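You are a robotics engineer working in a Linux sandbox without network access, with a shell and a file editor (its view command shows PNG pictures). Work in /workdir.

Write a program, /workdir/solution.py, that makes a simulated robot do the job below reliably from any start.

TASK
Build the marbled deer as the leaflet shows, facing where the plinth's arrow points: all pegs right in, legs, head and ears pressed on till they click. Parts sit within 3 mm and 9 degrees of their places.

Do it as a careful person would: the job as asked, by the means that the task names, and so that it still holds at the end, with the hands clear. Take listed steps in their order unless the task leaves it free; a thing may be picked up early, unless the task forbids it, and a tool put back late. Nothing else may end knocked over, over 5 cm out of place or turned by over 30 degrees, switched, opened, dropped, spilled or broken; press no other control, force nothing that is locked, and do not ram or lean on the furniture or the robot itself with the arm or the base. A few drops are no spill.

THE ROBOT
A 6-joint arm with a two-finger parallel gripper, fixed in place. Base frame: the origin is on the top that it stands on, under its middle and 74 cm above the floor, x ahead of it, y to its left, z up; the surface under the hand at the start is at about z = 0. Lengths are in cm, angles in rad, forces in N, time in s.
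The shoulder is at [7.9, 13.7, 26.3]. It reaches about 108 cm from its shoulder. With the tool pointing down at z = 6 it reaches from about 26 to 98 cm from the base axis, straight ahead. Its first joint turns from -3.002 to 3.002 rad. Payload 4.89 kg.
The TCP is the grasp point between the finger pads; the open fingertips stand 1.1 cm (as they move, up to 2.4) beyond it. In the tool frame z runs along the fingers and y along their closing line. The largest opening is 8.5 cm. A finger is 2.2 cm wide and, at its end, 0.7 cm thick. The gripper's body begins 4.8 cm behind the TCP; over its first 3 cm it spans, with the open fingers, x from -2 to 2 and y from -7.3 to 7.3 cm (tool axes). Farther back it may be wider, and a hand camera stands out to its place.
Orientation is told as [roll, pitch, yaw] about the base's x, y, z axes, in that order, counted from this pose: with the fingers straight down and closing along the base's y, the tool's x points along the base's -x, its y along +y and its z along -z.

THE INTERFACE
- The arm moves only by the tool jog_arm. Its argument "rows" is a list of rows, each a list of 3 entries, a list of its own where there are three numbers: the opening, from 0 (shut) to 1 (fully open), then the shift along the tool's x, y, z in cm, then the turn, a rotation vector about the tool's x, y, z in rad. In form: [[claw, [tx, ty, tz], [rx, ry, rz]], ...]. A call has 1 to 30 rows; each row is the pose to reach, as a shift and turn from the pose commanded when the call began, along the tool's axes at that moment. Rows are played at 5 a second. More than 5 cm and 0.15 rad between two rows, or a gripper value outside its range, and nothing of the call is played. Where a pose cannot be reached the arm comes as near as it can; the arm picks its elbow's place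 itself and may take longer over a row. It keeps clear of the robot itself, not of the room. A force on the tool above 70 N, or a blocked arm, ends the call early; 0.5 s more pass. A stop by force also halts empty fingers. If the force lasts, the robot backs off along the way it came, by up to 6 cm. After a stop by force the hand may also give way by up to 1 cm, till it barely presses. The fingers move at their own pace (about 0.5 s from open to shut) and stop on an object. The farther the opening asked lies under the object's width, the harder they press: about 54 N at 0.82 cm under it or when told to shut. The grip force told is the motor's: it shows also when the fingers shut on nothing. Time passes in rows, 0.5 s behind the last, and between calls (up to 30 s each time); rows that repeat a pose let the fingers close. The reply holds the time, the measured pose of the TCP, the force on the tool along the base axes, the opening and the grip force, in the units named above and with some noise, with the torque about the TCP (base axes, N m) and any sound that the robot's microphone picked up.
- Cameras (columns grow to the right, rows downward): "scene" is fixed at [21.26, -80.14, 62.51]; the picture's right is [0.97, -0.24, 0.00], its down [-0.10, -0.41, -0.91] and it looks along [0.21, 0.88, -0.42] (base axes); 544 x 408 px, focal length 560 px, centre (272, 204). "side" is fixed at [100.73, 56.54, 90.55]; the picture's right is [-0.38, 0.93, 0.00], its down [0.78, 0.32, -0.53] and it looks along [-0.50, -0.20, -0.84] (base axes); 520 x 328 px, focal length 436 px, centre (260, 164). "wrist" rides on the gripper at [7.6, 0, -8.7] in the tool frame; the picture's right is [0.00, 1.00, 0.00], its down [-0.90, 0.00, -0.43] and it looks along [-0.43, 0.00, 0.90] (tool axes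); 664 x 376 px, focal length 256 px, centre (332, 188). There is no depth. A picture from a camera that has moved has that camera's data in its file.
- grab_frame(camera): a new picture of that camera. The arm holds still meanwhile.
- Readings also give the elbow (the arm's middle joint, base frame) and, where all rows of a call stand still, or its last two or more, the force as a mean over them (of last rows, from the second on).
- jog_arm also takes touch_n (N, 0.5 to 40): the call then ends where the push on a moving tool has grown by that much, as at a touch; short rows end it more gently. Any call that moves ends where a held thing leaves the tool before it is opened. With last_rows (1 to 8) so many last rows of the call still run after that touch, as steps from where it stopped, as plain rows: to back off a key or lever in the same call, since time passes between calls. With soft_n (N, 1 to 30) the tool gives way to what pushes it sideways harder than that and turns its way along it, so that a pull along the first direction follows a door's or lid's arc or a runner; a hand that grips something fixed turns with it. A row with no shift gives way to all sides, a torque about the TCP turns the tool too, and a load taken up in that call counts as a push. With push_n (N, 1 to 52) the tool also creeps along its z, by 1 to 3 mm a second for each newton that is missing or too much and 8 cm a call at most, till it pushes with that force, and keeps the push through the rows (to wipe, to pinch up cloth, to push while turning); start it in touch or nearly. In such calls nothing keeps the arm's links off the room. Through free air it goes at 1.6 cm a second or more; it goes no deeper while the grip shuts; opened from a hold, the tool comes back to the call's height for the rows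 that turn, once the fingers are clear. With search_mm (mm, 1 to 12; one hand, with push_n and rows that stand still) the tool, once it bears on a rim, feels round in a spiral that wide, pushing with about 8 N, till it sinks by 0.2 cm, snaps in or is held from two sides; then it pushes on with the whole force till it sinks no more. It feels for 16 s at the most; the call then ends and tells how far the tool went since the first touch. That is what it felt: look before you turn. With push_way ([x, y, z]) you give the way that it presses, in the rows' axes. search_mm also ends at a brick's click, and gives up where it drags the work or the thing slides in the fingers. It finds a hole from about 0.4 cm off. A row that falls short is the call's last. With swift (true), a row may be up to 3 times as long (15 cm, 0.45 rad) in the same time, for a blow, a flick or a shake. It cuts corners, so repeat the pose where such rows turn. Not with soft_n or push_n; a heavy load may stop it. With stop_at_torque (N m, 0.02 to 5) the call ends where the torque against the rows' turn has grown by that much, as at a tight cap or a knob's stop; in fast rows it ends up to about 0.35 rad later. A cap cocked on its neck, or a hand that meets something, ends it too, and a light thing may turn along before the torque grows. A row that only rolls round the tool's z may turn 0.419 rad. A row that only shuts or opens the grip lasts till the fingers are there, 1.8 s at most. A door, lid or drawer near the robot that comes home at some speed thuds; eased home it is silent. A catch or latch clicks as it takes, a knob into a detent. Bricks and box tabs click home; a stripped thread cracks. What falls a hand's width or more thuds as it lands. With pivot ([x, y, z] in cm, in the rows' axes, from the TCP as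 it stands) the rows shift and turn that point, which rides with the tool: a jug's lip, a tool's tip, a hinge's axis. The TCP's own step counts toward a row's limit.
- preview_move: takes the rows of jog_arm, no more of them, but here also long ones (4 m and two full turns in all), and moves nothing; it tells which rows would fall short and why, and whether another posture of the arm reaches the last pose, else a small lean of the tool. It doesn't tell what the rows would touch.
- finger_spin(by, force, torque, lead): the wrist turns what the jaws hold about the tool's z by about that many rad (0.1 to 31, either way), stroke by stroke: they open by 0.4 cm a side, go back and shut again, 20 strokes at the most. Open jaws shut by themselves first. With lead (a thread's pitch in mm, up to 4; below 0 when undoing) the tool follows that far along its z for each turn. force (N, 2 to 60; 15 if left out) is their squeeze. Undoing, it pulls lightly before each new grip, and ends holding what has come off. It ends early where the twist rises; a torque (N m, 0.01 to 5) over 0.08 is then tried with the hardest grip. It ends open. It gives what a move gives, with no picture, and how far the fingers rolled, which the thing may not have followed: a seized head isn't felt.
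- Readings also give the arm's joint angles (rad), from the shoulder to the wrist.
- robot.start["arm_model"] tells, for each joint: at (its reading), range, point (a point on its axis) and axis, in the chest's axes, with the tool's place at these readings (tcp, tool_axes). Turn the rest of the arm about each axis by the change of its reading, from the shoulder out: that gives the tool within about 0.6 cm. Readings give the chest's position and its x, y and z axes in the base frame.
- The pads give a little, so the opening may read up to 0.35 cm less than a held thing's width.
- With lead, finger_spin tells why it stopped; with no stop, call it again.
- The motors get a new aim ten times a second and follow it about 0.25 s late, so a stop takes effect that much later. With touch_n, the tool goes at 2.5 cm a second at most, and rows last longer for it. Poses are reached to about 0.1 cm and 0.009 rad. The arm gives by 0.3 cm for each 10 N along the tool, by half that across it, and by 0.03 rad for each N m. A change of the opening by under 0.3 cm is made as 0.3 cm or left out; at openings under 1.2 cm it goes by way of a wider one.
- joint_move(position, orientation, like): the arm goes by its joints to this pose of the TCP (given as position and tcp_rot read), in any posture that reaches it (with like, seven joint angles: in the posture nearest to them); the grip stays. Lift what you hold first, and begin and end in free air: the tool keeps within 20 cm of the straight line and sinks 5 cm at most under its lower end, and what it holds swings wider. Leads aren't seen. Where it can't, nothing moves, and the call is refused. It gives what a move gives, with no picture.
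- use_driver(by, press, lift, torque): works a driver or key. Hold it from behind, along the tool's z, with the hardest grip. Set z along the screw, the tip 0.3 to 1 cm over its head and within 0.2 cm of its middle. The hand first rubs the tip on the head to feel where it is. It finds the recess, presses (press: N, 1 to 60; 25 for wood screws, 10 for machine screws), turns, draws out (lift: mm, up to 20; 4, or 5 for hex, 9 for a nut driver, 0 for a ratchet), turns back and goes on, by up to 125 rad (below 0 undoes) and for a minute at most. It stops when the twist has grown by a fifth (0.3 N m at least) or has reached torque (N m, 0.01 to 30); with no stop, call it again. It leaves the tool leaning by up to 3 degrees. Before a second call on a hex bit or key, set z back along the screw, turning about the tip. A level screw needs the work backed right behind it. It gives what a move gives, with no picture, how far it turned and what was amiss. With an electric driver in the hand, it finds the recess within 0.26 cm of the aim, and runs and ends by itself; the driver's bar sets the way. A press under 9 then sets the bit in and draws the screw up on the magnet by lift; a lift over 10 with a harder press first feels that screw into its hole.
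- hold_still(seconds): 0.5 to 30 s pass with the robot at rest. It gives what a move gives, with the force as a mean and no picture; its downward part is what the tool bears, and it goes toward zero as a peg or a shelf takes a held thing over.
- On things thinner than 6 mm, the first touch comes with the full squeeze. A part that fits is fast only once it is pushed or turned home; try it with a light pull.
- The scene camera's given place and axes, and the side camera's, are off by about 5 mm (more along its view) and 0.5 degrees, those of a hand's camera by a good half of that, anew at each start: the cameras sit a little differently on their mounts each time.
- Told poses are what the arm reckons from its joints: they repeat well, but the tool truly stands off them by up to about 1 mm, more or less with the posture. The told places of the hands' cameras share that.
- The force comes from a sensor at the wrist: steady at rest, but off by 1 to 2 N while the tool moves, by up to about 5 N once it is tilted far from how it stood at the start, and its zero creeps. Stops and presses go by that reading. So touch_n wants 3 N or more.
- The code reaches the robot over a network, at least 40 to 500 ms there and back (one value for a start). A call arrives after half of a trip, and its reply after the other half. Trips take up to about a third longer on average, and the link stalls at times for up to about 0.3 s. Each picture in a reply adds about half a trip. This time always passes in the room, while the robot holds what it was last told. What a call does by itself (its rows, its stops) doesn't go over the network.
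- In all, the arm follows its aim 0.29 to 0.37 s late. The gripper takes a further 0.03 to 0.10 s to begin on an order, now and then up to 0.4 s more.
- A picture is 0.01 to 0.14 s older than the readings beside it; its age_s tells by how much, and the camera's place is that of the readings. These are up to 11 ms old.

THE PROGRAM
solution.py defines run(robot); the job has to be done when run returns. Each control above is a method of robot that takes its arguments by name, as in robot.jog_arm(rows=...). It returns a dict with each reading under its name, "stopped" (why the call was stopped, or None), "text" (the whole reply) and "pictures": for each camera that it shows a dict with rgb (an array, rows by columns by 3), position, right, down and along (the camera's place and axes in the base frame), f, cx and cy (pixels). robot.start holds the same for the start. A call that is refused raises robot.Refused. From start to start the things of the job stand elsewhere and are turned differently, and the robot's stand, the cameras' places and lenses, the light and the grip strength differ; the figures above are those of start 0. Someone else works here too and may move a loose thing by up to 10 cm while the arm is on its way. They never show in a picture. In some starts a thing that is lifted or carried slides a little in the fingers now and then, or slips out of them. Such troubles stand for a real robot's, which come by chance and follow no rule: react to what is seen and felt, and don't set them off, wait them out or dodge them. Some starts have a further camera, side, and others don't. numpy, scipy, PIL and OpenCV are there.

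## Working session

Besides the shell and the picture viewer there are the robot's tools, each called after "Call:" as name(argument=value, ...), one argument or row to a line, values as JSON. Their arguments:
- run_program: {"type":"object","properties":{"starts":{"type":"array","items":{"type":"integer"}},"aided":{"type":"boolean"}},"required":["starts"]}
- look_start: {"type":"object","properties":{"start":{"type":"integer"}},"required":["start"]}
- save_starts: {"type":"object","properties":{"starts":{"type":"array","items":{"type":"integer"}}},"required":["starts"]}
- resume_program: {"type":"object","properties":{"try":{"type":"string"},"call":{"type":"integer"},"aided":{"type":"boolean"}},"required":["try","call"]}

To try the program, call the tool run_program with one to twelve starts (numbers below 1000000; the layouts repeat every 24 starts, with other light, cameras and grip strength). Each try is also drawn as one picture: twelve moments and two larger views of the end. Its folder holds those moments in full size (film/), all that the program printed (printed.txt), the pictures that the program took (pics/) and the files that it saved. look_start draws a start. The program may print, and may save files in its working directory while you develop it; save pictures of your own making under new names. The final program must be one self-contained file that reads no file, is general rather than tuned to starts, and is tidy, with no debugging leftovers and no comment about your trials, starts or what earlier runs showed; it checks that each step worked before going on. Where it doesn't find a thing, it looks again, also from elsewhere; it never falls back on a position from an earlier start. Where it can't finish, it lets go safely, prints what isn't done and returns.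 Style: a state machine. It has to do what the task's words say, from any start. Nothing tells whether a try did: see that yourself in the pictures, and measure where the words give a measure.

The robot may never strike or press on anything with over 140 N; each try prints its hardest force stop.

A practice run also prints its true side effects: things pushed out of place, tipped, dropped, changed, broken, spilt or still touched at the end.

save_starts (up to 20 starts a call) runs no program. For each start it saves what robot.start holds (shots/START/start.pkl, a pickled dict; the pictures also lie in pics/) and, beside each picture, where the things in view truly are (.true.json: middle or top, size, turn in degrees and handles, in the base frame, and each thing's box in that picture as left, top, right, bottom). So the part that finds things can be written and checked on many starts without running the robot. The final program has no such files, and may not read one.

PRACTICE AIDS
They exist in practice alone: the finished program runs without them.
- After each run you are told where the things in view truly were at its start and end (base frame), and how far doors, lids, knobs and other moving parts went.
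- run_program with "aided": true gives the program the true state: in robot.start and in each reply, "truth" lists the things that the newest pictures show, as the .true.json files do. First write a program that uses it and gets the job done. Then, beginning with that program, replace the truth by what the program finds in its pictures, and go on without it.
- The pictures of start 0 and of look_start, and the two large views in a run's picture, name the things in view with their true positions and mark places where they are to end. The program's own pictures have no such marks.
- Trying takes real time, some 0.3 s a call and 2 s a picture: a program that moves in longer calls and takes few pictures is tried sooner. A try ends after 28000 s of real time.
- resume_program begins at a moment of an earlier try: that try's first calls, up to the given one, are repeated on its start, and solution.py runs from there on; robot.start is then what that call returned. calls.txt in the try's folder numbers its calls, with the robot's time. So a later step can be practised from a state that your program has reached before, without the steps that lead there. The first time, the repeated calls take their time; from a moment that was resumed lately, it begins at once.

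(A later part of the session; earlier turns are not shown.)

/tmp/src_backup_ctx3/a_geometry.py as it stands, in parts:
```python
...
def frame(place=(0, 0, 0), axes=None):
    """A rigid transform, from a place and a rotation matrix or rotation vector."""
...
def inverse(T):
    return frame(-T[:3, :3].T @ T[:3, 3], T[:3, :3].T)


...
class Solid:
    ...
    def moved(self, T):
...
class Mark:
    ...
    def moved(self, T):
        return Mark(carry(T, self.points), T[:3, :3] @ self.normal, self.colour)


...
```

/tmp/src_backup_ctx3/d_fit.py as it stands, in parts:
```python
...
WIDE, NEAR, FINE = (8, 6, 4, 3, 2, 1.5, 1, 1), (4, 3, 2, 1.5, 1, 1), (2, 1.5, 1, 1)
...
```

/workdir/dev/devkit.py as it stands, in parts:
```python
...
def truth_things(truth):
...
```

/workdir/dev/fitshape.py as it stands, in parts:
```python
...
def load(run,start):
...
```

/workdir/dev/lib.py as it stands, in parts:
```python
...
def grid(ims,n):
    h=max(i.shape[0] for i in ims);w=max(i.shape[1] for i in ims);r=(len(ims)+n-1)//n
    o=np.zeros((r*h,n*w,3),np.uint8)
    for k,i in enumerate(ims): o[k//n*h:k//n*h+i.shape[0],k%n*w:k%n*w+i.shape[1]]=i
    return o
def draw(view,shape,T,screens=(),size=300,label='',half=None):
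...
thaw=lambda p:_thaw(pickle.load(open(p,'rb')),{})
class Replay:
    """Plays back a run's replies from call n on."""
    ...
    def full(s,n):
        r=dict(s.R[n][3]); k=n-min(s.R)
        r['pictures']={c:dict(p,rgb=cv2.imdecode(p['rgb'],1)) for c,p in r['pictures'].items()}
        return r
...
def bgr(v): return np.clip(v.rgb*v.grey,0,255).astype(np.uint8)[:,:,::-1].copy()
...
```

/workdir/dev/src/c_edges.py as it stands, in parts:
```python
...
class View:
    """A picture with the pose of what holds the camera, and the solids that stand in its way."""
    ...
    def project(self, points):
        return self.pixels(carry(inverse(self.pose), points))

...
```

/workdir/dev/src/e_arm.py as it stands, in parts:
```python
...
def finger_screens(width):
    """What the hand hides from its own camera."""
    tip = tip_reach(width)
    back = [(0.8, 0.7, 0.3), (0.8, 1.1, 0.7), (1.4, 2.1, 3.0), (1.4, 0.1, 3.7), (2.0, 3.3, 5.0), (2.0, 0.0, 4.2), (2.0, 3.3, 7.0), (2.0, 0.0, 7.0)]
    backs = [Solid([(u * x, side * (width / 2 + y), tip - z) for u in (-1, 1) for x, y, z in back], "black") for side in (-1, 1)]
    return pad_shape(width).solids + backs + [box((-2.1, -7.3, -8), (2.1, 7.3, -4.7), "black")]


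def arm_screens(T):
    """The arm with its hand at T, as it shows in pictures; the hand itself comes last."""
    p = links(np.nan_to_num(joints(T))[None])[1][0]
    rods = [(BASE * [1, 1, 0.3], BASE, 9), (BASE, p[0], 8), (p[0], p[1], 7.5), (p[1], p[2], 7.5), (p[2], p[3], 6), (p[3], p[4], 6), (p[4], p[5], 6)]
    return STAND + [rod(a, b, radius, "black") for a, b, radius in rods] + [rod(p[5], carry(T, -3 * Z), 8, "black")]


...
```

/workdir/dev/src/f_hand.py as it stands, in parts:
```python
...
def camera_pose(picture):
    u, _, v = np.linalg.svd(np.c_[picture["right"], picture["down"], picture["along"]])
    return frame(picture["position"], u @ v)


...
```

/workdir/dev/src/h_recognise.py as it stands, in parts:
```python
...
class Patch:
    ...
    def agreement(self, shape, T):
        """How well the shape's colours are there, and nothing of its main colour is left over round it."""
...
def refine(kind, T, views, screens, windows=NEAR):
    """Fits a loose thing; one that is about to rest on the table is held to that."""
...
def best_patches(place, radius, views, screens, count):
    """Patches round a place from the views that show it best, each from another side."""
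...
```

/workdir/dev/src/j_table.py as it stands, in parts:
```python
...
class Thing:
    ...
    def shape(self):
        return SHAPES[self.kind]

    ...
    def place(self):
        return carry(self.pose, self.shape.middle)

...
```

```bash
cd /workdir; for d in runs/017*; do echo $d; cut -c1-150 $d/log.txt; done
```

```text
runs/017_start38
[17] disc [ 57.  -17.    1.2] 1.5
[28] plinth 0.419 [ 56.932 -18.382  -0.028] leaflet 0.813 3.985
[32] leaflet 0.864 5.638 [61.992 11.67   0.39 ] wall 0.563 [-0.  17.6 -0.   0.  -0.  -0. ]
[42] camera [-0.015 -0.02   0.479 -0.008 -0.001 -0.001] plinth [ 57.06  -18.484   0.011]
[42] spot wood [ 75.063 -11.765   2.   ] 105.933 ('block', np.float64(0.42), array([-0.01, -0.  ,  1.  ,  0.16]))
[47] spot wood [ 80.978 -12.505   2.   ] 212.503 ('block', np.float64(0.42), array([ 0.  , -0.  ,  1.  ,  0.09]))
[47] spot pink [ 40.276 -12.415   3.5  ] 28.733 ('head', np.float64(0.56), array([-0.01, -0.01,  1.  , -0.08]))
[52] spot pink [ 28.54  -10.669   3.5  ] 44.578 ('body', np.float64(0.84), array([-0.  ,  0.  ,  1.  , -0.06]))
[54] spot teal [ 43.656 -38.306   0.5  ] 11.416 ('collar', np.float64(0.81), array([-0.02, -0.01, -1.  ,  0.8 ]))
[54] spot gold [83.422 -9.433  5.   ] 4.838 ('antler', np.float64(0.2), array([0.9 , 0.42, 0.06, 0.64]))
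[54] spot gold [78.491 -9.071  5.   ] 4.685 ('antler', np.float64(0.2), array([-0.93,  0.06,  0.37,  0.97]))
[54] spot gold [74.839 -8.838  5.   ] 1.294 ('antler', np.float64(0.19), array([-0.91,  0.04,  0.42,  0.69]))
[54] spot blue [ 41.261 -21.953   1.5  ] 18.51 ('leg', np.float64(0.85), array([-0.  , -0.  ,  1.  , -0.03]))
[54] spot blue [ 42.802 -29.244   1.5  ] 18.43 ('leg', np.float64(0.8), array([ 1.  ,  0.01, -0.07,  1.84]))
[57] spot blue [87.807 -0.269  1.5  ] 7.13 ('left ear', np.float64(0.82), array([-0.11,  0.99,  0.  ,  0.7 ]))
[57] spot blue [79.856 -5.102  1.5  ] 10.108 ('arm', np.float64(0.89), array([0.  , 0.  , 1.  , 0.03]))
[61] spot blue [ 87.383 -32.113   1.5  ] 10.189 ('arm', np.float64(0.9), array([ 0.  , -0.  ,  1.  ,  0.01]))
[61] spot blue [71.948 -5.909  1.5  ] 4.662 ('arm', np.float64(0.0), array([0.76, 0.51, 0.41, 0.73]))
[61] spot blue [69.846 -8.99   1.5  ] 5.062 ('right ear', np.float64(0.13), array([0.76, 0.18, 0.62, 0.91]))
[64] spot blue [28.255  8.434  1.5  ] 2.565 ('right ear', np.float64(0.11), array([-0.01,  0.99, -0.12,  0.71]))
[64] spot blue [ 80.588 -18.183   1.5  ] 1.313 ('right ear', np.float64(0.11), array([-0.  , -1.  , -0.07,  0.58]))
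[67] spot blue [ 30.814 -41.196   1.5  ] 1.57 ('left ear', np.float64(0.12), array([-0.83, -0.18,  0.53,  0.77]))
[71] spot blue [  8.481 -22.691   1.5  ] 2.22 ('left ear', np.float64(0.18), array([-0.  , -1.  ,  0.06,  0.21]))
[71] spot blue [  2.007 -22.138   1.5  ] 3.179 ('left ear', np.float64(0.34), array([ 0.02,  1.  , -0.06,  0.66]))
[76] spot blue [ 65.871 -50.93    1.5  ] 1.738 ('right ear', np.float64(0.1), array([ 0.06, -0.99, -0.12,  0.78]))
[76] spot white [81.047 -9.181  1.   ] 12.989 ('tail', np.float64(0.32), array([ 0.96,  0.24, -0.14,  1.16]))
[76] spot white [ 88.379 -10.935   1.   ] 12.943 ('tail', np.float64(0.16), array([ 0.08,  0.99, -0.08,  2.71]))
[76] spot white [74.697 -8.93   1.   ] 13.209 ('muzzle', np.float64(0.1), array([-0.43,  0.8 , -0.43,  1.92]))
[76] spot white [ 83.673 -15.102   1.   ] 18.255 ('tail', np.float64(0.13), array([ 0.81,  0.04, -0.58,  1.38]))
[76] spot white [ 73.149 -38.433   1.   ] 6.801 ('muzzle', np.float64(0.78), array([ 0.  , -0.  ,  1.  , -0.05]))
[76] spot white [ 49.1   -21.376   1.   ] 7.569 ('tail', np.float64(0.02), array([-0.91,  0.28, -0.32,  1.01]))
[76] spot white [ 55.905 -32.871   1.   ] 5.057 ('tail', np.float64(0.58), array([ 0.97,  0.24, -0.07,  1.28]))
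[76] spot white [78.055 -1.24   1.   ] 5.216 ('muzzle', np.float64(0.12), array([0.06, 0.96, 0.27, 1.06]))
[81] spot white [43.305 19.435  1.   ] 7.859 ('tail', np.float64(0.25), array([ 0.94,  0.3 , -0.15,  1.07]))
[85] spot white [50.089 19.801  1.   ] 37.306 ('tail', np.float64(0.3), array([-0.71,  0.34, -0.62,  1.5 ]))
[85] spot white [  8.287 -22.804   1.   ] 3.115 ('muzzle', np.float64(0.11), array([0.  , 0.98, 0.2 , 0.89]))
[85] spot white [ 59.288 -56.125   1.   ] 3.131 ('tail', np.float64(0.17), array([-0.66,  0.22, -0.72,  1.93]))
[85] spot white [ 46.739 -52.957   1.   ] 11.61 ('tail', np.float64(0.0), array([-0.96,  0.22, -0.16,  1.26]))
[85] spot white [ 48.416 -16.406   1.   ] 5.746 ('muzzle', np.float64(0.08), array([ 0.09, -0.09,  0.99,  3.03]))
[85] spot white [ 70.517 -42.187   1.   ] 2.633 ('tail', np.float64(0.08), array([ 0.  ,  0.  ,  1.  , -0.05]))
[85] spot white [ 72.238 -13.119   1.   ] 3.219 ('muzzle', np.float64(0.13), array([-0.79, -0.46,  0.42,  1.24]))
[85] spot white [ 70.923 -16.45    1.   ] 3.207 ('muzzle', np.float64(0.01), array([0.07, 0.96, 0.28, 0.86]))
[85] spot white [74.36  -2.545  1.   ] 2.975 ('muzzle', np.float64(0.64), array([0.01, 0.96, 0.27, 0.79]))
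[85] spot white [ 75.85  -12.725   1.   ] 4.803 ('muzzle', np.float64(0.16), array([-0.75, -0.52,  0.41,  1.34]))
[89] spot white [52.466 10.137  1.   ] 3.035 ('muzzle', np.float64(0.05), array([ 0.07, -0.13, -0.99,  2.53]))
[89] spot white [ 72.83  -56.268   1.   ] 1.835 ('tail', np.float64(0.12), array([ 0.02,  0.28, -0.96,  2.02]))
[91] spot white [43.767  9.047  1.   ] 2.082 ('tail', np.float64(0.24), array([ 0.96,  0.24, -0.1 ,  1.09]))
[91] spot white [ 64.    -14.774   1.   ] 6.316 ('muzzle', np.float64(0.06), array([0.31, 0.84, 0.44, 1.8 ]))
[91] spot white [39.114  6.887  1.   ] 1.398 ('tail', np.float64(0.13), array([ 0.8 ,  0.13, -0.59,  1.58]))
[94] spot white [14.683 23.998  1.   ] 4.829 ('muzzle', np.float64(0.11), array([-0.38,  0.82, -0.43,  1.83]))
[94] spot white [ 38.812 -18.172   1.   ] 1.878 ('muzzle', np.float64(0.0), array([0.05, 0.96, 0.27, 0.92]))
[94] spot white [ 8.279 23.866  1.   ] 3.925 ('muzzle', np.float64(0.05), array([0.03, 0.96, 0.29, 0.86]))
[94] spot white [71.71  -5.517  1.   ] 1.31 ('muzzle', np.float64(0.03), array([-0.44,  0.8 , -0.4 ,  1.92]))
[94] spot white [83.591 -3.22   1.   ] 1.12 ('muzzle', np.float64(0.15), array([0.02, 0.96, 0.29, 0.97]))
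[94] spot white [35.648 -9.744  1.   ] 1.204 ('tail', np.float64(0.08), array([ 0.98,  0.18, -0.13,  1.16]))
[94] spot white [ 77.839 -15.874   1.   ] 1.026 ('tail', np.float64(0.09), array([-0.73,  0.16, -0.66,  1.76]))
[94] spot white [91.109 -7.558  1.   ] 1.065 ('tail', np.float64(0.1), array([ 0.74,  0.12, -0.67,  1.76]))
[94] spot white [ 49.53  -54.583   1.   ] 1.742 ('muzzle', np.float64(0.07), array([-0.08,  0.94,  0.34,  0.79]))
[94] search [ 43.324 -22.892   0.956] ['antler', 'block', 'left ear', 'right ear']
[94] spot wood [ 86.549 -13.377   2.   ] 89.358 ('block', np.float64(0.26), array([0.  , 0.01, 1.  , 0.06]))
[94] spot gold [18.138 17.094  5.   ] 0.979 ('antler', np.float64(0.0), array([ 0.01, -1.  , -0.04,  0.72]))
[94] spot blue [50.093 22.842  1.5  ] 4.419 ('leg', np.float64(0.37), array([0.98, 0.19, 0.02, 1.82]))
[94] search [ 55.842 -32.857   0.968] ['antler', 'block', 'left ear', 'right ear']
[94] search [ 43.962 -28.512   0.942] ['antler', 'block', 'left ear', 'right ear']
[94] search [ 42.048 -11.65    0.982] ['antler', 'block', 'left ear', 'right ear']
[96] search [ 39.557 -14.779   0.966] ['antler', 'block', 'left ear', 'right ear']
[98] search [38.919 -9.159  0.979] ['antler', 'block', 'left ear', 'right ear']
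[100] spot white [ 53.334 -11.885   1.   ] 1.291 ('muzzle', np.float64(0.06), array([ 0.26, -0.69, -0.68,  3.35]))
[100] search [ 30.807 -12.926   0.944] ['antler', 'block', 'left ear', 'right ear']
[102] spot wood [ 72.062 -11.589   2.   ] 55.486 ('block', np.float64(0.25), array([ 0.  ,  0.  ,  1.  , -0.01]))
[102] search [ 27.678 -10.434   0.941] ['antler', 'block', 'left ear', 'right ear']
[107] spot white [ 38.742 -50.639   1.   ] 9.288 ('tail', np.float64(0.02), array([ 0.77,  0.19, -0.61,  1.66]))
[107] spot white [ 46.63  -58.427   1.   ] 3.447 ('muzzle', np.float64(0.08), array([0.07, 0.92, 0.38, 0.76]))
[111] spot white [ -3.562 -42.114   1.   ] 6.224 ('muzzle', np.float64(0.01), array([0.07, 0.95, 0.29, 0.98]))
[111] spot white [-12.993 -36.766   1.   ] 8.064 ('tail', np.float64(0.18), array([0.05, 1.  , 0.01, 2.58]))
[115] spot white [ -9.866 -22.592   1.   ] 2.869 ('tail', np.float64(0.05), array([0.07, 1.  , 0.05, 2.47]))
[121] spot white [-40.1   -77.793   1.   ] 9.812 ('tail', np.float64(0.09), array([-0.72,  0.17, -0.68,  1.77]))
[121] spot white [-41.683 -73.423   1.   ] 10.603 ('tail', np.float64(0.08), array([ 0.78,  0.16, -0.61,  1.73]))
[121] spot white [-40.98  -81.687   1.   ] 6.107 ('tail', np.float64(0.08), array([ 0.  , -0.  ,  1.  , -0.06]))
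[125] spot white [-30.939 -61.271   1.   ] 3.311 ('tail', np.float64(0.1), array([0.03, 1.  , 0.04, 2.74]))
[125] spot white [-37.374 -57.7     1.   ] 20.642 ('muzzle', np.float64(0.02), array([0.  , 0.95, 0.3 , 0.8 ]))
[125] spot white [-10.638 -57.229   1.   ] 5.135 ('tail', np.float64(0.15), array([ 0.95,  0.28, -0.12,  1.3 ]))
[127] spot white [-23.578 -53.083   1.   ] 4.719 ('tail', np.float64(0.14), array([ 0.02,  0.24, -0.97,  2.21]))
[131] spot white [-31.67  -38.847   1.   ] 10.406 ('tail', np.float64(0.17), array([ 0.03,  1.  , -0.04,  2.84]))
[136] spot white [-61.043 -34.812   1.   ] 28.749 ('tail', np.float64(0.21), array([-0.  ,  0.  ,  1.  , -0.04]))
[140] spot white [-47.427 -55.697   1.   ] 12.153 ('muzzle', np.float64(0.15), array([-0.42,  0.79, -0.44,  1.93]))
[144] spot white [-49.269 -53.166   1.   ] 9.743 ('tail', np.float64(0.19), array([0.08, 1.  , 0.05, 2.93]))
[148] spot white [-61.978 -41.932   1.   ] 9.62 ('tail', np.float64(0.28), array([0.11, 0.99, 0.01, 2.6 ]))
[152] spot white [-52.897 -56.01    1.   ] 5.554 ('muzzle', np.float64(0.11), array([-0.46,  0.78, -0.42,  1.84]))
[156] spot white [-62.625 -47.338   1.   ] 7.399 ('tail', np.float64(0.3), array([ 0.02,  1.  , -0.09,  2.96]))
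[156] spot white [-44.825 -58.589   1.   ] 7.475 ('muzzle', np.float64(0.07), array([-0.  , -0.14, -0.99,  2.47]))
[160] spot white [-58.859 -43.258   1.   ] 7.721 ('tail', np.float64(0.18), array([ 0.03,  0.2 , -0.98,  1.97]))
[164] spot white [-59.603 -48.665   1.   ] 6.994 ('tail', np.float64(0.36), array([ 0.78,  0.2 , -0.59,  1.55]))
[168] spot white [-85.385 -48.777   1.   ] 13.583 ('tail', np.float64(0.44), array([ 0.  , -0.  ,  1.  , -0.01]))
[172] spot white [-70.586 -40.046   1.   ] 11.531 ('tail', np.float64(0.31), array([ 0.03,  1.  , -0.05,  2.84]))
[172] spot white [-28.628 -56.129   1.   ] 3.801 ('tail', np.float64(0.06), array([-0.02,  1.  ,  0.01,  2.71]))
[176] spot white [-68.872 -50.99    1.   ] 11.497 ('tail', np.float64(0.16), array([-0.71,  0.18, -0.68,  1.99]))
[180] spot white [-56.632 -47.421   1.   ] 5.722 ('tail', np.float64(0.12), array([0.05, 1.  , 0.  , 2.7 ]))
[184] spot white [-78.236 -50.509   1.   ] 10.496 ('muzzle', np.float64(0.3), array([-0.9 , -0.43,  0.02,  1.67]))
[188] spot white [-66.334 -43.761   1.   ] 7.216 ('tail', np.float64(0.33), array([ 0.13,  0.99, -0.02,  2.8 ]))
[188] spot white [-56.741 -52.326   1.   ] 4.389 ('muzzle', np.float64(0.08), array([-0.46,  0.78, -0.41,  1.96]))
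[188] spot white [-36.448 -48.424   1.   ] 5.803 ('tail', np.float64(0.1), array([-0.96,  0.23, -0.15,  1.27]))
[192] spot white [-74.817 -39.822   1.   ] 30.202 ('tail', np.float64(0.28), array([ 0.95,  0.28, -0.12,  1.42]))
[196] spot white [-66.76  -40.041   1.   ] 10.535 ('tail', np.float64(0.34), array([ 0.11,  0.99, -0.01,  2.75]))
[196] spot white [-21.518 -50.675   1.   ] 3.044 ('tail', np.float64(0.04), array([-0.75,  0.19, -0.63,  1.71]))
[200] spot white [-26.818 -39.513   1.   ] 4.117 ('muzzle', np.float64(0.1), array([ 0.89, -0.45, -0.01,  1.61]))
[200] spot white [-19.914 -55.454   1.   ] 5.532 ('muzzle', np.float64(0.06), array([-0.35,  0.79, -0.5 ,  1.95]))
[200] spot white [-10.116 -34.154   1.   ] 26.491 ('tail', np.float64(0.1), array([-0.  , -0.  ,  1.  , -0.09]))
[204] spot white [-25.948 -36.417   1.   ] 4.08 ('tail', np.float64(0.24), array([-0.02,  1.  , -0.02,  2.9 ]))
[204] spot white [-45.833 -62.416   1.   ] 1.588 ('muzzle', np.float64(0.1), array([-0.02,  0.95,  0.3 ,  0.77]))
[208] spot white [-56.597 -38.315   1.   ] 4.011 ('tail', np.float64(0.26), array([-0.72,  0.17, -0.67,  1.68]))
[208] spot white [-42.872 -61.282   1.   ] 1.487 ('tail', np.float64(0.1), array([ 0.76,  0.15, -0.64,  1.72]))
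[208] spot white [-51.309 -47.324   1.   ] 2.886 ('tail', np.float64(0.16), array([ 0.01,  0.16, -0.99,  2.05]))
[208] spot white [-32.319 -56.115   1.   ] 1.72 ('tail', np.float64(0.07), array([ 0.03,  1.  , -0.  ,  2.72]))
[208] spot white [-48.793 -61.032   1.   ] 1.378 ('muzzle', np.float64(0.1), array([-0.44,  0.81, -0.39,  1.99]))
[208] spot white [-29.224 -41.931   1.   ] 2.864 ('muzzle', np.float64(0.08), array([0.08, 0.94, 0.34, 0.73]))
[208] spot white [-33.765 -50.115   1.   ] 2.641 ('muzzle', np.float64(0.05), array([0.03, 0.96, 0.27, 0.76]))
[208] spot white [-26.226 -79.703   1.   ] 1.646 ('tail', np.float64(0.01), array([-0.73,  0.17, -0.66,  1.67]))
[208] spot white [-14.17  -58.796   1.   ] 1.929 ('tail', np.float64(0.06), array([-0.71,  0.21, -0.67,  1.82]))
[208] spot white [ 37.164 -55.396   1.   ] 1.476 ('tail', np.float64(0.11), array([-0.77,  0.14, -0.63,  1.66]))
[208] spot white [-38.453 -50.731   1.   ] 1.253 ('tail', np.float64(0.1), array([-0.97,  0.16, -0.17,  1.13]))
[212] spot white [-72.612 -49.381   1.   ] 3.388 ('tail', np.float64(0.12), array([ 0.97,  0.22, -0.12,  1.22]))
[216] spot white [-46.331 -51.65    1.   ] 7.363 ('tail', np.float64(0.07), array([ 0.09,  1.  , -0.04,  2.8 ]))
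[216] spot white [-35.577 -44.606   1.   ] 7.202 ('muzzle', np.float64(0.09), array([-0.88, -0.47,  0.07,  1.63]))
[220] spot white [-68.941 -47.607   1.   ] 6.082 ('muzzle', np.float64(0.12), array([0.04, 0.96, 0.28, 0.93]))
[220] spot white [-50.574 -75.21    1.   ] 5.239 ('muzzle', np.float64(0.0), array([-0.43,  0.8 , -0.41,  1.87]))
[224] spot white [-54.286 -41.623   1.   ] 1.907 ('tail', np.float64(0.21), array([ 0.04,  0.23, -0.97,  1.73]))
[228] spot white [-79.391 -47.696   1.   ] 9.764 ('muzzle', np.float64(0.41), array([-0.  , -0.  ,  1.  , -0.06]))
[233] spot white [-47.009 -40.921   1.   ] 4.413 ('tail', np.float64(0.09), array([ 0.  , -0.  ,  1.  , -0.06]))
[237] spot white [-39.953 -40.944   1.   ] 10.46 ('tail', np.float64(0.07), array([ 0.02,  1.  , -0.04,  2.9 ]))
[237] spot white [-28.368 -53.081   1.   ] 4.65 ('muzzle', np.float64(0.04), array([-0.44,  0.81, -0.39,  1.76]))
[237] spot white [-40.895 -46.145   1.   ] 4.682 ('tail', np.float64(0.08), array([ 0.01,  1.  , -0.03,  2.93]))
[241] spot white [-70.538 -44.486   1.   ] 7.451 ('tail', np.float64(0.28), array([0.08, 1.  , 0.04, 2.74]))
[241] spot white [-10.214 -29.489   1.   ] 5.856 ('muzzle', np.float64(0.02), array([-0.43,  0.8 , -0.42,  1.95]))
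[241] spot white [-16.653 -43.548   1.   ] 3.227 ('tail', np.float64(0.08), array([-0.  ,  0.  ,  1.  , -0.04]))
[245] spot white [-54.105 -45.542   1.   ] 1.924 ('tail', np.float64(0.22), array([ 0.05,  0.99, -0.11,  3.22]))
[245] spot white [-16.061 -51.677   1.   ] 1.43 ('tail', np.float64(0.1), array([-0.97,  0.24, -0.06,  1.21]))
[245] spot white [-41.763 -57.854   1.   ] 1.157 ('muzzle', np.float64(0.1), array([0.08, 0.94, 0.33, 0.78]))
< truncated lines 140-226 >
...)
[429] spot white [ 51.988 -67.237   1.   ] 1.491 ('muzzle', np.float64(0.0), array([-0.43,  0.8 , -0.42,  1.99]))
[429] missing ['antler', 'block', 'left ear', 'right ear'] ['antler', 'block', 'head', 'left ear', 'right ear', 'tail'] 2579
runs/017_start45
[16] disc [13.  61.   1.2] 1.927
[27] plinth 0.499 [13.659 61.718  0.009] leaflet 0.909 4.507
[33] leaflet 0.929 6.286 [-5.345 60.051  0.362] wall 0.579 [ 0.  18.8  0.   0.   0.  -0. ]
[43] camera [-0.145 -0.042 -0.079 -0.007  0.004  0.003] plinth [13.6   61.749 -0.052]
[48] spot wood [19.765 85.476  2.   ] 202.228 ('block', np.float64(0.65), array([ 0.  , -0.  ,  1.  ,  0.11]))
[48] spot pink [10.3   46.781  3.5  ] 41.652 ('body', np.float64(0.89), array([ 0.  ,  0.01,  1.  , -0.1 ]))
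[54] spot pink [13.611 31.153  3.5  ] 49.855 ('head', np.float64(0.87), array([ 0.  , -0.  ,  1.  , -0.02]))
[56] spot teal [27.073 35.777  0.5  ] 17.659 ('collar', np.float64(0.85), array([0.  , 0.  , 1.  , 0.12]))
[56] spot gold [16.493 87.441  5.   ] 4.624 ('antler', np.float64(0.61), array([0.  , 0.  , 1.  , 1.99]))
[56] spot blue [27.041 53.33   1.5  ] 15.849 ('leg', np.float64(0.89), array([ 1.  ,  0.03, -0.08,  1.76]))
[58] spot blue [40.224 47.162  1.5  ] 19.363 ('leg', np.float64(0.72), array([ 1.  , -0.01, -0.07,  1.81]))
[58] spot blue [ 9.863 84.114  1.5  ] 10.285 ('arm', np.float64(0.88), array([ 0.  ,  0.  ,  1.  , -0.03]))
[58] spot blue [ 9.571 75.465  1.5  ] 6.332 ('left ear', np.float64(0.86), array([-0.19,  0.98,  0.05,  0.62]))
[62] spot blue [16.757 74.964  1.5  ] 5.61 ('right ear', np.float64(0.14), array([-0.52,  0.33, -0.78,  3.64]))
[62] spot blue [19.187 83.056  1.5  ] 6.132 ('arm', np.float64(0.71), array([-0.  , -0.  ,  1.  ,  0.29]))
[66] spot blue [-3.903 28.733  1.5  ] 2.714 ('right ear', np.float64(0.15), array([-0.08,  0.97, -0.22,  0.3 ]))
[70] spot blue [26.024  3.75   1.5  ] 4.107 ('right ear', np.float64(0.19), array([0.84, 0.09, 0.53, 0.78]))
[70] spot blue [28.09   6.413  1.5  ] 1.811 ('right ear', np.float64(0.18), array([0.78, 0.2 , 0.59, 1.02]))
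[70] spot blue [15.008 77.429  1.5  ] 1.371 ('right ear', np.float64(0.17), array([-0.27,  0.04, -0.96,  8.47]))
[72] spot blue [55.606 65.28   1.5  ] 1.335 ('left ear', np.float64(0.07), array([ 0.04,  1.  , -0.04,  0.87]))
[74] spot blue [45.471 30.014  1.5  ] 1.859 ('left ear', np.float64(0.12), array([-0.73, -0.24,  0.64,  0.62]))
[74] spot white [ 9.738 55.317  1.   ] 11.652 ('muzzle', np.float64(0.1), array([-0.52,  0.77, -0.37,  1.97]))
[78] spot white [16.064 85.505  1.   ] 10.468 ('tail', np.float64(0.21), array([ 0.82,  0.43, -0.38,  2.  ]))
[82] spot white [17.882 91.537  1.   ] 9.795 ('tail', np.float64(0.18), array([-0.69,  0.72,  0.02,  3.22]))
[86] spot white [15.867 78.567  1.   ] 10.162 ('tail', np.float64(0.22), array([-0.  , -0.  ,  1.  , -0.04]))
[90] spot white [22.017 88.754  1.   ] 5.768 ('muzzle', np.float64(0.06), array([-0.45,  0.78, -0.43,  1.97]))
[90] spot white [21.135 60.149  1.   ] 8.748 ('muzzle', np.float64(0.08), array([ 0.72,  0.58, -0.39,  2.51]))
[90] spot white [35.723 69.503  1.   ] 5.742 ('tail', np.float64(0.46), array([-0.04,  0.15, -0.99,  1.98]))
[90] spot white [10.173 71.033  1.   ] 15.844 ('muzzle', np.float64(0.1), array([-0.25,  0.94,  0.22,  4.  ]))
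[90] spot white [20.616 76.939  1.   ] 3.777 ('tail', np.float64(0.17), array([ 0.06,  1.  , -0.01,  2.89]))
[92] spot white [59.683 66.047  1.   ] 3.768 ('tail', np.float64(0.12), array([-0.72,  0.15, -0.67,  1.57]))
[92] spot white [62.058 72.439  1.   ] 4.681 ('tail', np.float64(0.14), array([ 0.02,  0.17, -0.99,  1.66]))
[92] spot white [35.584 84.578  1.   ] 4.109 ('tail', np.float64(0.47), array([-0.75,  0.14, -0.65,  1.58]))
[96] spot white [24.187 76.144  1.   ] 2.75 ('tail', np.float64(0.04), array([-0.96,  0.19, -0.19,  1.14]))
[96] spot white [27.757  7.499  1.   ] 2.994 ('tail', np.float64(0.22), array([-0.  ,  0.32, -0.95,  2.01]))
[96] spot white [59.714 60.995  1.   ] 2.767 ('tail', np.float64(0.1), array([-0.74,  0.07, -0.66,  1.43]))
[96] spot white [61.469 55.453  1.   ] 2.315 ('muzzle', np.float64(0.06), array([-0.55,  0.72, -0.42,  1.72]))
[96] spot white [11.685 81.874  1.   ] 2.182 ('muzzle', np.float64(0.17), array([0.3 , 0.86, 0.4 , 1.23]))
[96] spot white [17.337 54.099  1.   ] 4.772 ('tail', np.float64(0.05), array([0.02, 0.64, 0.77, 0.79]))
[96] spot white [20.735 84.396  1.   ] 1.815 ('tail', np.float64(0.14), array([ 0.36, -0.21, -0.91,  2.87]))
[96] spot white [66.321 55.767  1.   ] 2.038 ('tail', np.float64(0.0), array([-0.72,  0.17, -0.67,  1.72]))
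[96] spot white [47.762 70.308  1.   ] 2.225 ('tail', np.float64(0.06), array([ 0.98,  0.17, -0.06,  1.17]))
[96] spot white [14.971 93.066  1.   ] 2.343 ('muzzle', np.float64(0.14), array([-0.43,  0.82, -0.38,  1.78]))
[96] spot white [59.144 75.137  1.   ] 4.977 ('tail', np.float64(0.12), array([-0.95,  0.25, -0.19,  0.88]))
[96] spot white [ 6.519 64.819  1.   ] 1.61 ('muzzle', np.float64(0.11), array([0.64, 0.76, 0.06, 1.41]))
[103] spot white [-11.09   39.571   1.   ] 2.273 ('muzzle', np.float64(0.23), array([-0.37,  0.84, -0.4 ,  1.67]))
[107] spot white [-14.211  42.982   1.   ] 7.608 ('tail', np.float64(0.25), array([-0.  ,  0.  ,  1.  , -0.08]))
[111] spot white [-13.592  59.494   1.   ] 27.688 ('tail', np.float64(0.32), array([ 0.97,  0.21, -0.1 ,  1.18]))
[115] spot white [-13.409  62.989   1.   ] 55.128 None
[115] spot white [13.539 69.862  1.   ] 25.031 ('muzzle', np.float64(0.1), array([ 0.14,  0.97, -0.21,  6.61]))
[119] spot white [-13.931  56.263   1.   ] 5.302 ('tail', np.float64(0.32), array([ 0.97,  0.2 , -0.11,  1.18]))
[123] spot white [-13.086  50.192   1.   ] 52.158 ('tail', np.float64(0.29), array([ 0.02,  0.18, -0.98,  1.92]))
[127] spot white [-13.389  66.735   1.   ] 41.198 ('tail', np.float64(0.34), array([ 0.97,  0.22, -0.12,  1.23]))
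[132] spot white [-12.957  75.521   1.   ] 30.374 ('tail', np.float64(0.15), array([0.  , 0.  , 1.  , 0.01]))
[136] spot white [-11.706  79.216   1.   ] 11.783 ('tail', np.float64(0.2), array([-0.  ,  0.  ,  1.  , -0.07]))
[140] spot white [-13.312  72.137   1.   ] 43.436 ('tail', np.float64(0.2), array([-0.  ,  0.  ,  1.  , -0.04]))
[144] spot white [-18.264  68.575   1.   ] 5.93 ('muzzle', np.float64(0.11), array([-0.45,  0.74, -0.49,  2.15]))
[148] spot white [-20.23   71.609   1.   ] 6.3 ('tail', np.float64(0.04), array([ 0.78,  0.17, -0.61,  1.67]))
[152] spot white [-20.229  48.45    1.   ] 4.984 ('tail', np.float64(0.11), array([ 0.96,  0.25, -0.12,  1.  ]))
[152] spot white [ 6.785 25.916  1.   ] 7.064 ('muzzle', np.float64(0.0), array([-0.43,  0.81, -0.4 ,  1.87]))
[152] spot white [-1.913 36.661  1.   ] 2.399 ('muzzle', np.float64(0.14), array([0.1 , 0.97, 0.21, 0.98]))
[152] spot white [ 6.526 57.22   1.   ] 4.827 ('muzzle', np.float64(0.1), array([-0.36,  0.75, -0.56,  1.52]))
[152] spot white [ 6.644 68.433  1.   ] 4.014 ('muzzle', np.float64(0.08), array([-0.4 ,  0.82, -0.42,  2.01]))
[152] spot white [-19.118  86.981   1.   ] 5.429 ('muzzle', np.float64(0.02), array([0.03, 0.96, 0.28, 0.77]))
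[156] spot white [-20.199  64.356   1.   ] 3.898 ('muzzle', np.float64(0.1), array([0.09, 0.96, 0.26, 1.04]))
[161] spot white [-18.635  78.67    1.   ] 3.25 ('tail', np.float64(0.24), array([ 0.98,  0.16, -0.11,  0.94]))
[166] spot white [-20.095  52.933   1.   ] 3.911 ('muzzle', np.float64(0.07), array([-0.45,  0.79, -0.42,  2.08]))
[166] spot white [14.027 54.192  1.   ] 4.234 ('muzzle', np.float64(0.05), array([ 0.38,  0.72, -0.58,  2.28]))
[173] spot white [-10.197  48.452   1.   ] 3.299 ('tail', np.float64(0.32), array([ 0.01,  1.  , -0.05,  2.86]))
[180] spot white [-19.448  35.106   1.   ] 5.418 ('muzzle', np.float64(0.0), array([ 0.03, -0.13, -0.99,  2.53]))
[187] spot white [-7.685 74.86   1.   ] 4.048 ('tail', np.float64(0.2), array([-0.  , -0.  ,  1.  , -0.02]))
[191] spot white [-2.609 58.946  1.   ] 15.049 ('muzzle', np.float64(0.15), array([0.03, 0.95, 0.3 , 0.89]))
[191] spot white [ 6.874 79.284  1.   ] 6.717 ('muzzle', np.float64(0.2), array([-0.41,  0.8 , -0.43,  1.8 ]))
[195] spot white [-1.92  70.598  1.   ] 5.723 ('tail', np.float64(0.06), array([ 0.97,  0.22, -0.1 ,  1.18]))
[200] spot white [-20.224  57.62    1.   ] 3.115 ('muzzle', np.float64(0.05), array([0.04, 0.95, 0.31, 0.95]))
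[200] spot white [10.216 59.734  1.   ] 3.667 ('tail', np.float64(0.12), array([-0.57,  0.39, -0.73,  2.16]))
[200] spot white [ 8.296 40.314  1.   ] 3.468 ('tail', np.float64(0.92), array([ 0.03,  0.2 , -0.98,  1.97]))
[205] spot white [-19.73   40.865   1.   ] 2.605 ('tail', np.float64(0.21), array([-0.03,  0.25, -0.97,  1.68]))
[205] spot white [ 19.136 101.219   1.   ] 1.456 ('tail', np.float64(0.11), array([-0.95,  0.23, -0.2 ,  1.32]))
[209] spot white [15.422 74.257  1.   ] 1.852 ('muzzle', np.float64(0.13), array([ 0.6 ,  0.13, -0.79,  6.75]))
[209] spot white [33.007 52.069  1.   ] 2.186 ('muzzle', np.float64(0.0), array([-0.44,  0.79, -0.43,  1.95]))
[209] spot white [10.884 85.29   1.   ] 1.577 ('tail', np.float64(0.02), array([ 0.79,  0.16, -0.6 ,  1.66]))
[213] spot white [-20.272  60.934   1.   ] 1.616 ('tail', np.float64(0.05), array([-0.73,  0.15, -0.67,  1.71]))
[213] spot white [16.633 69.45   1.   ] 1.498 ('tail', np.float64(0.07), array([-0.01, -1.  , -0.01,  5.95]))
[213] spot white [18.593 95.693  1.   ] 1.072 ('muzzle', np.float64(0.14), array([0.04, 0.6 , 0.8 , 2.29]))
[213] spot white [ 9.418 67.164  1.   ] 1.063 ('muzzle', np.float64(0.05), array([ 0.06,  0.97, -0.22,  2.52]))
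[216] spot white [59.012 42.02   1.   ] 1.371 ('tail', np.float64(0.11), array([-0.72,  0.08, -0.69,  1.81]))
[218] spot white [68.878 45.43   1.   ] 5.934 ('tail', np.float64(0.07), array([ 0.77,  0.16, -0.61,  1.7 ]))
[218] spot white [61.579 38.912  1.   ] 3.771 ('tail', np.float64(0.07), array([-0.7 ,  0.23, -0.68,  1.59]))
[220] spot white [80.075 38.984  1.   ] 2.409 ('tail', np.float64(0.0), array([ 0.  , -0.  ,  1.  , -0.05]))
[222] spot white [85.387 26.204  1.   ] 2.415 ('tail', np.float64(0.01), array([-0.96,  0.23, -0.16,  1.3 ]))
[224] spot white [91.099 23.337  1.   ] 6.454 ('tail', np.float64(0.02), array([-0.71,  0.18, -0.69,  1.81]))
[224] spot white [97.358 23.852  1.   ] 4.362 ('tail', np.float64(0.03), array([ 0.97,  0.21, -0.08,  1.15]))
[229] spot white [67.006  7.557  1.   ] 6.193 ('muzzle', np.float64(0.07), array([-0.45,  0.8 , -0.41,  2.01]))
[229] spot white [71.884  1.884  1.   ] 12.176 ('tail', np.float64(0.05), array([-0.95,  0.24, -0.17,  1.31]))
[229] spot white [63.755 11.079  1.   ] 9.37 ('tail', np.float64(0.19), array([0.06, 1.  , 0.03, 2.57]))
[229] spot white [71.862 47.409  1.   ] 3.557 ('tail', np.float64(0.08), array([ 0.75,  0.18, -0.63,  1.82]))
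[229] spot white [85.296 11.545  1.   ] 2.057 ('tail', np.float64(0.0), array([-0.96,  0.21, -0.17,  1.21]))
[229] spot white [75.677 47.424  1.   ] 3.155 ('tail', np.float64(0.06), array([-0.96,  0.22, -0.18,  1.23]))
[229] spot white [74.529 34.818  1.   ] 3.129 ('tail', np.float64(0.01), array([-0.97,  0.21, -0.14,  1.2 ]))
[229] spot white [78.679 26.048  1.   ] 1.566 ('muzzle', np.float64(0.01), array([0.01, 0.96, 0.28, 0.91]))
[229] spot white [87.888 46.546  1.   ] 1.835 ('muzzle', np.float64(0.0), array([ 0.03, -0.13, -0.99,  2.52]))
[229] spot white [76.803 57.825  1.   ] 1.523 ('tail', np.float64(0.05), array([ 0.03,  0.24, -0.97,  1.81]))
[229] spot white [44.961 47.675  1.   ] 1.597 ('muzzle', np.float64(0.12), array([-0.74, -0.48,  0.46,  1.22]))
[229] spot white [85.143 34.661  1.   ] 1.384 ('tail', np.float64(0.03), array([ 0.02,  1.  , -0.01,  2.93]))
[229] spot white [67.37  24.654  1.   ] 1.391 ('tail', np.float64(0.11), array([ 0.06,  0.37, -0.93,  1.91]))
[229] spot white [66.305 64.995  1.   ] 1.086 ('tail', np.float64(0.03), array([ 0.04,  1.  , -0.02,  2.85]))
[229] search [14.677 73.703  0.92 ] ['antler', 'left ear', 'muzzle', 'right ear']
[232] spot gold [20.509 90.647  5.   ] 1.045 ('antler', np.float64(0.8), array([ 0. , -0. ,  1. ,  1.9]))
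[236] spot blue [-17.47   51.369   1.5  ] 5.676 ('right ear', np.float64(0.31), array([0.04, 1.  , 0.05, 0.2 ]))
[236] spot blue [-3.175 16.684  1.5  ] 1.207 ('arm', np.float64(0.0), array([-1.  , -0.01,  0.01,  1.13]))
[236] spot blue [26.275  8.921  1.5  ] 1.51 ('left ear', np.float64(0.16), array([-0.79, -0.35,  0.5 ,  1.07]))
[241] spot white [-6.312 46.183  1.   ] 5.917 ('muzzle', np.float64(0.1), array([0.07, 0.96, 0.26, 1.06]))
[241] spot white [11.764 39.811  1.   ] 4.112 ('tail', np.float64(0.03), array([ 0.97,  0.22, -0.11,  1.22]))
[243] spot white [-5.052 36.428  1.   ] 2.683 ('muzzle', np.float64(0.04), array([-0.4 ,  0.82, -0.41,  1.8 ]))
[243] spot white [19.579 57.17   1.   ] 2.312 ('muzzle', np.float64(0.02), array([0.08, 0.94, 0.34, 0.82]))
[243] search [22.645 72.982  0.956] ['left ear', 'muzzle', 'right ear']
[246] spot gold [15.886 72.228  5.   ] 0.815 ('antler', np.float64(0.07), array([-0.01, -1.  , -0.02,  0.66]))
[246] search [24.825 52.703  1.022] ['left ear', 'muzzle', 'right ear']
[248] spot white [23.05  50.026  1.   ] 1.21 ('muzzle', np.float64(0.06), array([-0.4 ,  0.83, -0.39,  1.8 ]))
[248] search [12.153 45.817  0.986] ['left ear', 'muzzle', 'right ear']
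[250] search [15.038 77.687  0.91 ] ['left ear', 'muzzle', 'right ear']
[252] search [ 8.169 46.178  0.968] ['left ear', 'muzzle', 'right ear']
[255] search [28.809 52.342  1.04 ] ['left ear', 'muzzle', 'right ear']
[257] search [23.005 76.965  0.947] ['left ear', 'muzzle', 'right ear']
[259] search [15.399 81.67   0.901] ['left ear', 'muzzle', 'right ear']
[261] search [19.382 81.31   0.919] ['left ear', 'muzzle', 'right ear']
[263] search [23.366 80.949  0.937] ['left ear', 'muzzle', 'right ear']
[265] search [15.759 85.654  0.891] ['left ear', 'muzzle', 'right ear']
[267] search [23.727 84.933  0.928] ['left ear', 'muzzle', 'right ear']
[269] spot white [19.261 67.288  1.   ] 3.338 ('muzzle', np.float64(0.02), array([-0.23,  0.96,  0.15,  2.26]))
[269] search [16.12  89.638  0.882] ['left ear', 'muzzle', 'right ear']
[271] search [11.071 33.866  1.015] ['left ear', 'muzzle', 'right ear']
[273] search [24.087 88.917  0.918] ['left ear', 'muzzle', 'right ear']
[275] search [40.399 47.277  1.105] ['left ear', 'muzzle', 'right ear']
[277] spot white [59.536 50.148  1.   ] 1.834 ('tail', np.float64(0.12), array([-0.78,  0.14, -0.62,  1.1 ]))
[277] search [16.481 93.621  0.872] ['left ear', 'muzzle', 'right ear']
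[279] search [14.694 29.522  1.043] ['left ear', 'muzzle', 'right ear']
[282] spot white [30.441 34.433  1.   ] 1.013 ('tail', np.float64(0.0), array([-0.96,  0.21, -0.17,  1.26]))
[282] search [24.448 92.9    0.909] ['left ear', 'muzzle', 'right ear']
[285] spot white [24.158 79.986  1.   ] 1.764 ('muzzle', np.float64(0.06), array([-0.04,  0.54, -0.84,  5.65]))
[285] missing ['left ear', 'muzzle', 'right ear'] ['antler', 'arm', 'block', 'left ear', 'leg', 'muzzle', 'right ear'] 1341
```

```bash
cd /workdir
cat >> dev/lib.py <<'E'
def survey_data(run,upto=100):
    """wrist views (calibrated), kept scout, truth"""
    d=glob.glob(f'/workdir/runs/{run}*')[0]; b=thaw(sorted(glob.glob(d+'/k*survey*.pkl'))[0]); rp=Replay(run); V=[]; w=8.5
    for n in sorted(rp.R):
        if n>upto: break
        r=rp.R[n][3]; w=min(r.get('width',w),8.5)
        if 'wrist' in r['pictures'] and n>6:
            p=rp.full(n)['pictures']['wrist']; H=camera_pose(p)@inverse(b.hand.told_mount)
            v=View(p,H,b.hand.camera,[s.moved(H) for s in finger_screens(w)]+arm_screens(H)[:-1]); v.n=n; V.append(v)
    return V,b,pickle.load(open(d+'/truth.pkl','rb'))
def crop(v,place,r,size=200):
    c=v.project(np.array(place,float)); h=r*v.f/((place-v.pose[:3,3])@v.pose[:3,2]); k=size/(2*h)
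    return cv2.warpAffine(bgr(v),np.array([[-k,0,size/2+k*c[0]],[0,-k,size/2+k*c[1]]]),(size,size),flags=cv2.INTER_CUBIC)
E
cat > dev/t.py <<'E'
exec(open('/workdir/dev/lib.py').read())
ims=[]
for run in ('017_start38','017_start45'):
    V,b,tr=survey_data(run,80)
    T=truth_things(tr)
    for t in T:
        if t.kind in('block','tail','muzzle','collar') or t.kind=='left ear' and t.place[2]>2:
            ps=best_patches(t.place,t.shape.radius+2,V,[],2)
            pose=t.pose
            if t.kind=='left ear': pose=frame((t.place[0],t.place[1],1.96),t.pose[:3,:3])
            r=refine(t.kind,pose,[p.view for p in ps],[],WIDE)
            print(t.kind,round(r.score,2),[np.round(p.agreement(t.shape,r.pose),1) for p in ps],r.pose[2,3].round(2))
            ims+=[draw(p.view,t.shape,r.pose,size=250) for p in ps]
cv2.imwrite('/tmp/a.png',grid(ims,5 if len(ims)<=20 else 6))
E
python3 dev/t.py
```

```text
collar 0.95 [array([1069.8, 1172. ,    1. ]), array([1181.3, 1297. ,    1. ])] 0.09
muzzle 0.96 [array([480.1, 701.2,   1. ]), array([608.5, 755.2,   1. ])] -0.04
tail 0.96 [array([370.6, 502.3,   1. ]), array([447.4, 509. ,   1. ])] -0.09
left ear 0.17 [array([122.1, 349. ,   1. ]), array([ 88.7, 522.1,   1. ])] 2.0
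block 0.87 [array([ 764. , 1123.6,    0.8]), array([1194.2, 1694.5,    1. ])] 0.06
collar 0.94 [array([1182.3, 1306. ,    1. ]), array([1007.8, 1126. ,    1. ])] 0.08
muzzle 0.91 [array([404., 572.,   1.]), array([499.8, 655. ,   1. ])] -0.06
tail 0.95 [array([353., 489.,   1.]), array([236.4, 349. ,   1. ])] -0.0
left ear 0.19 [array([143.4, 333.3,   1. ]), array([167.4, 510.4,   1. ])] 2.09
block 0.75 [array([1204.5, 1631.9,    0.9]), array([1157.5, 1647. ,    1. ])] -0.04
```

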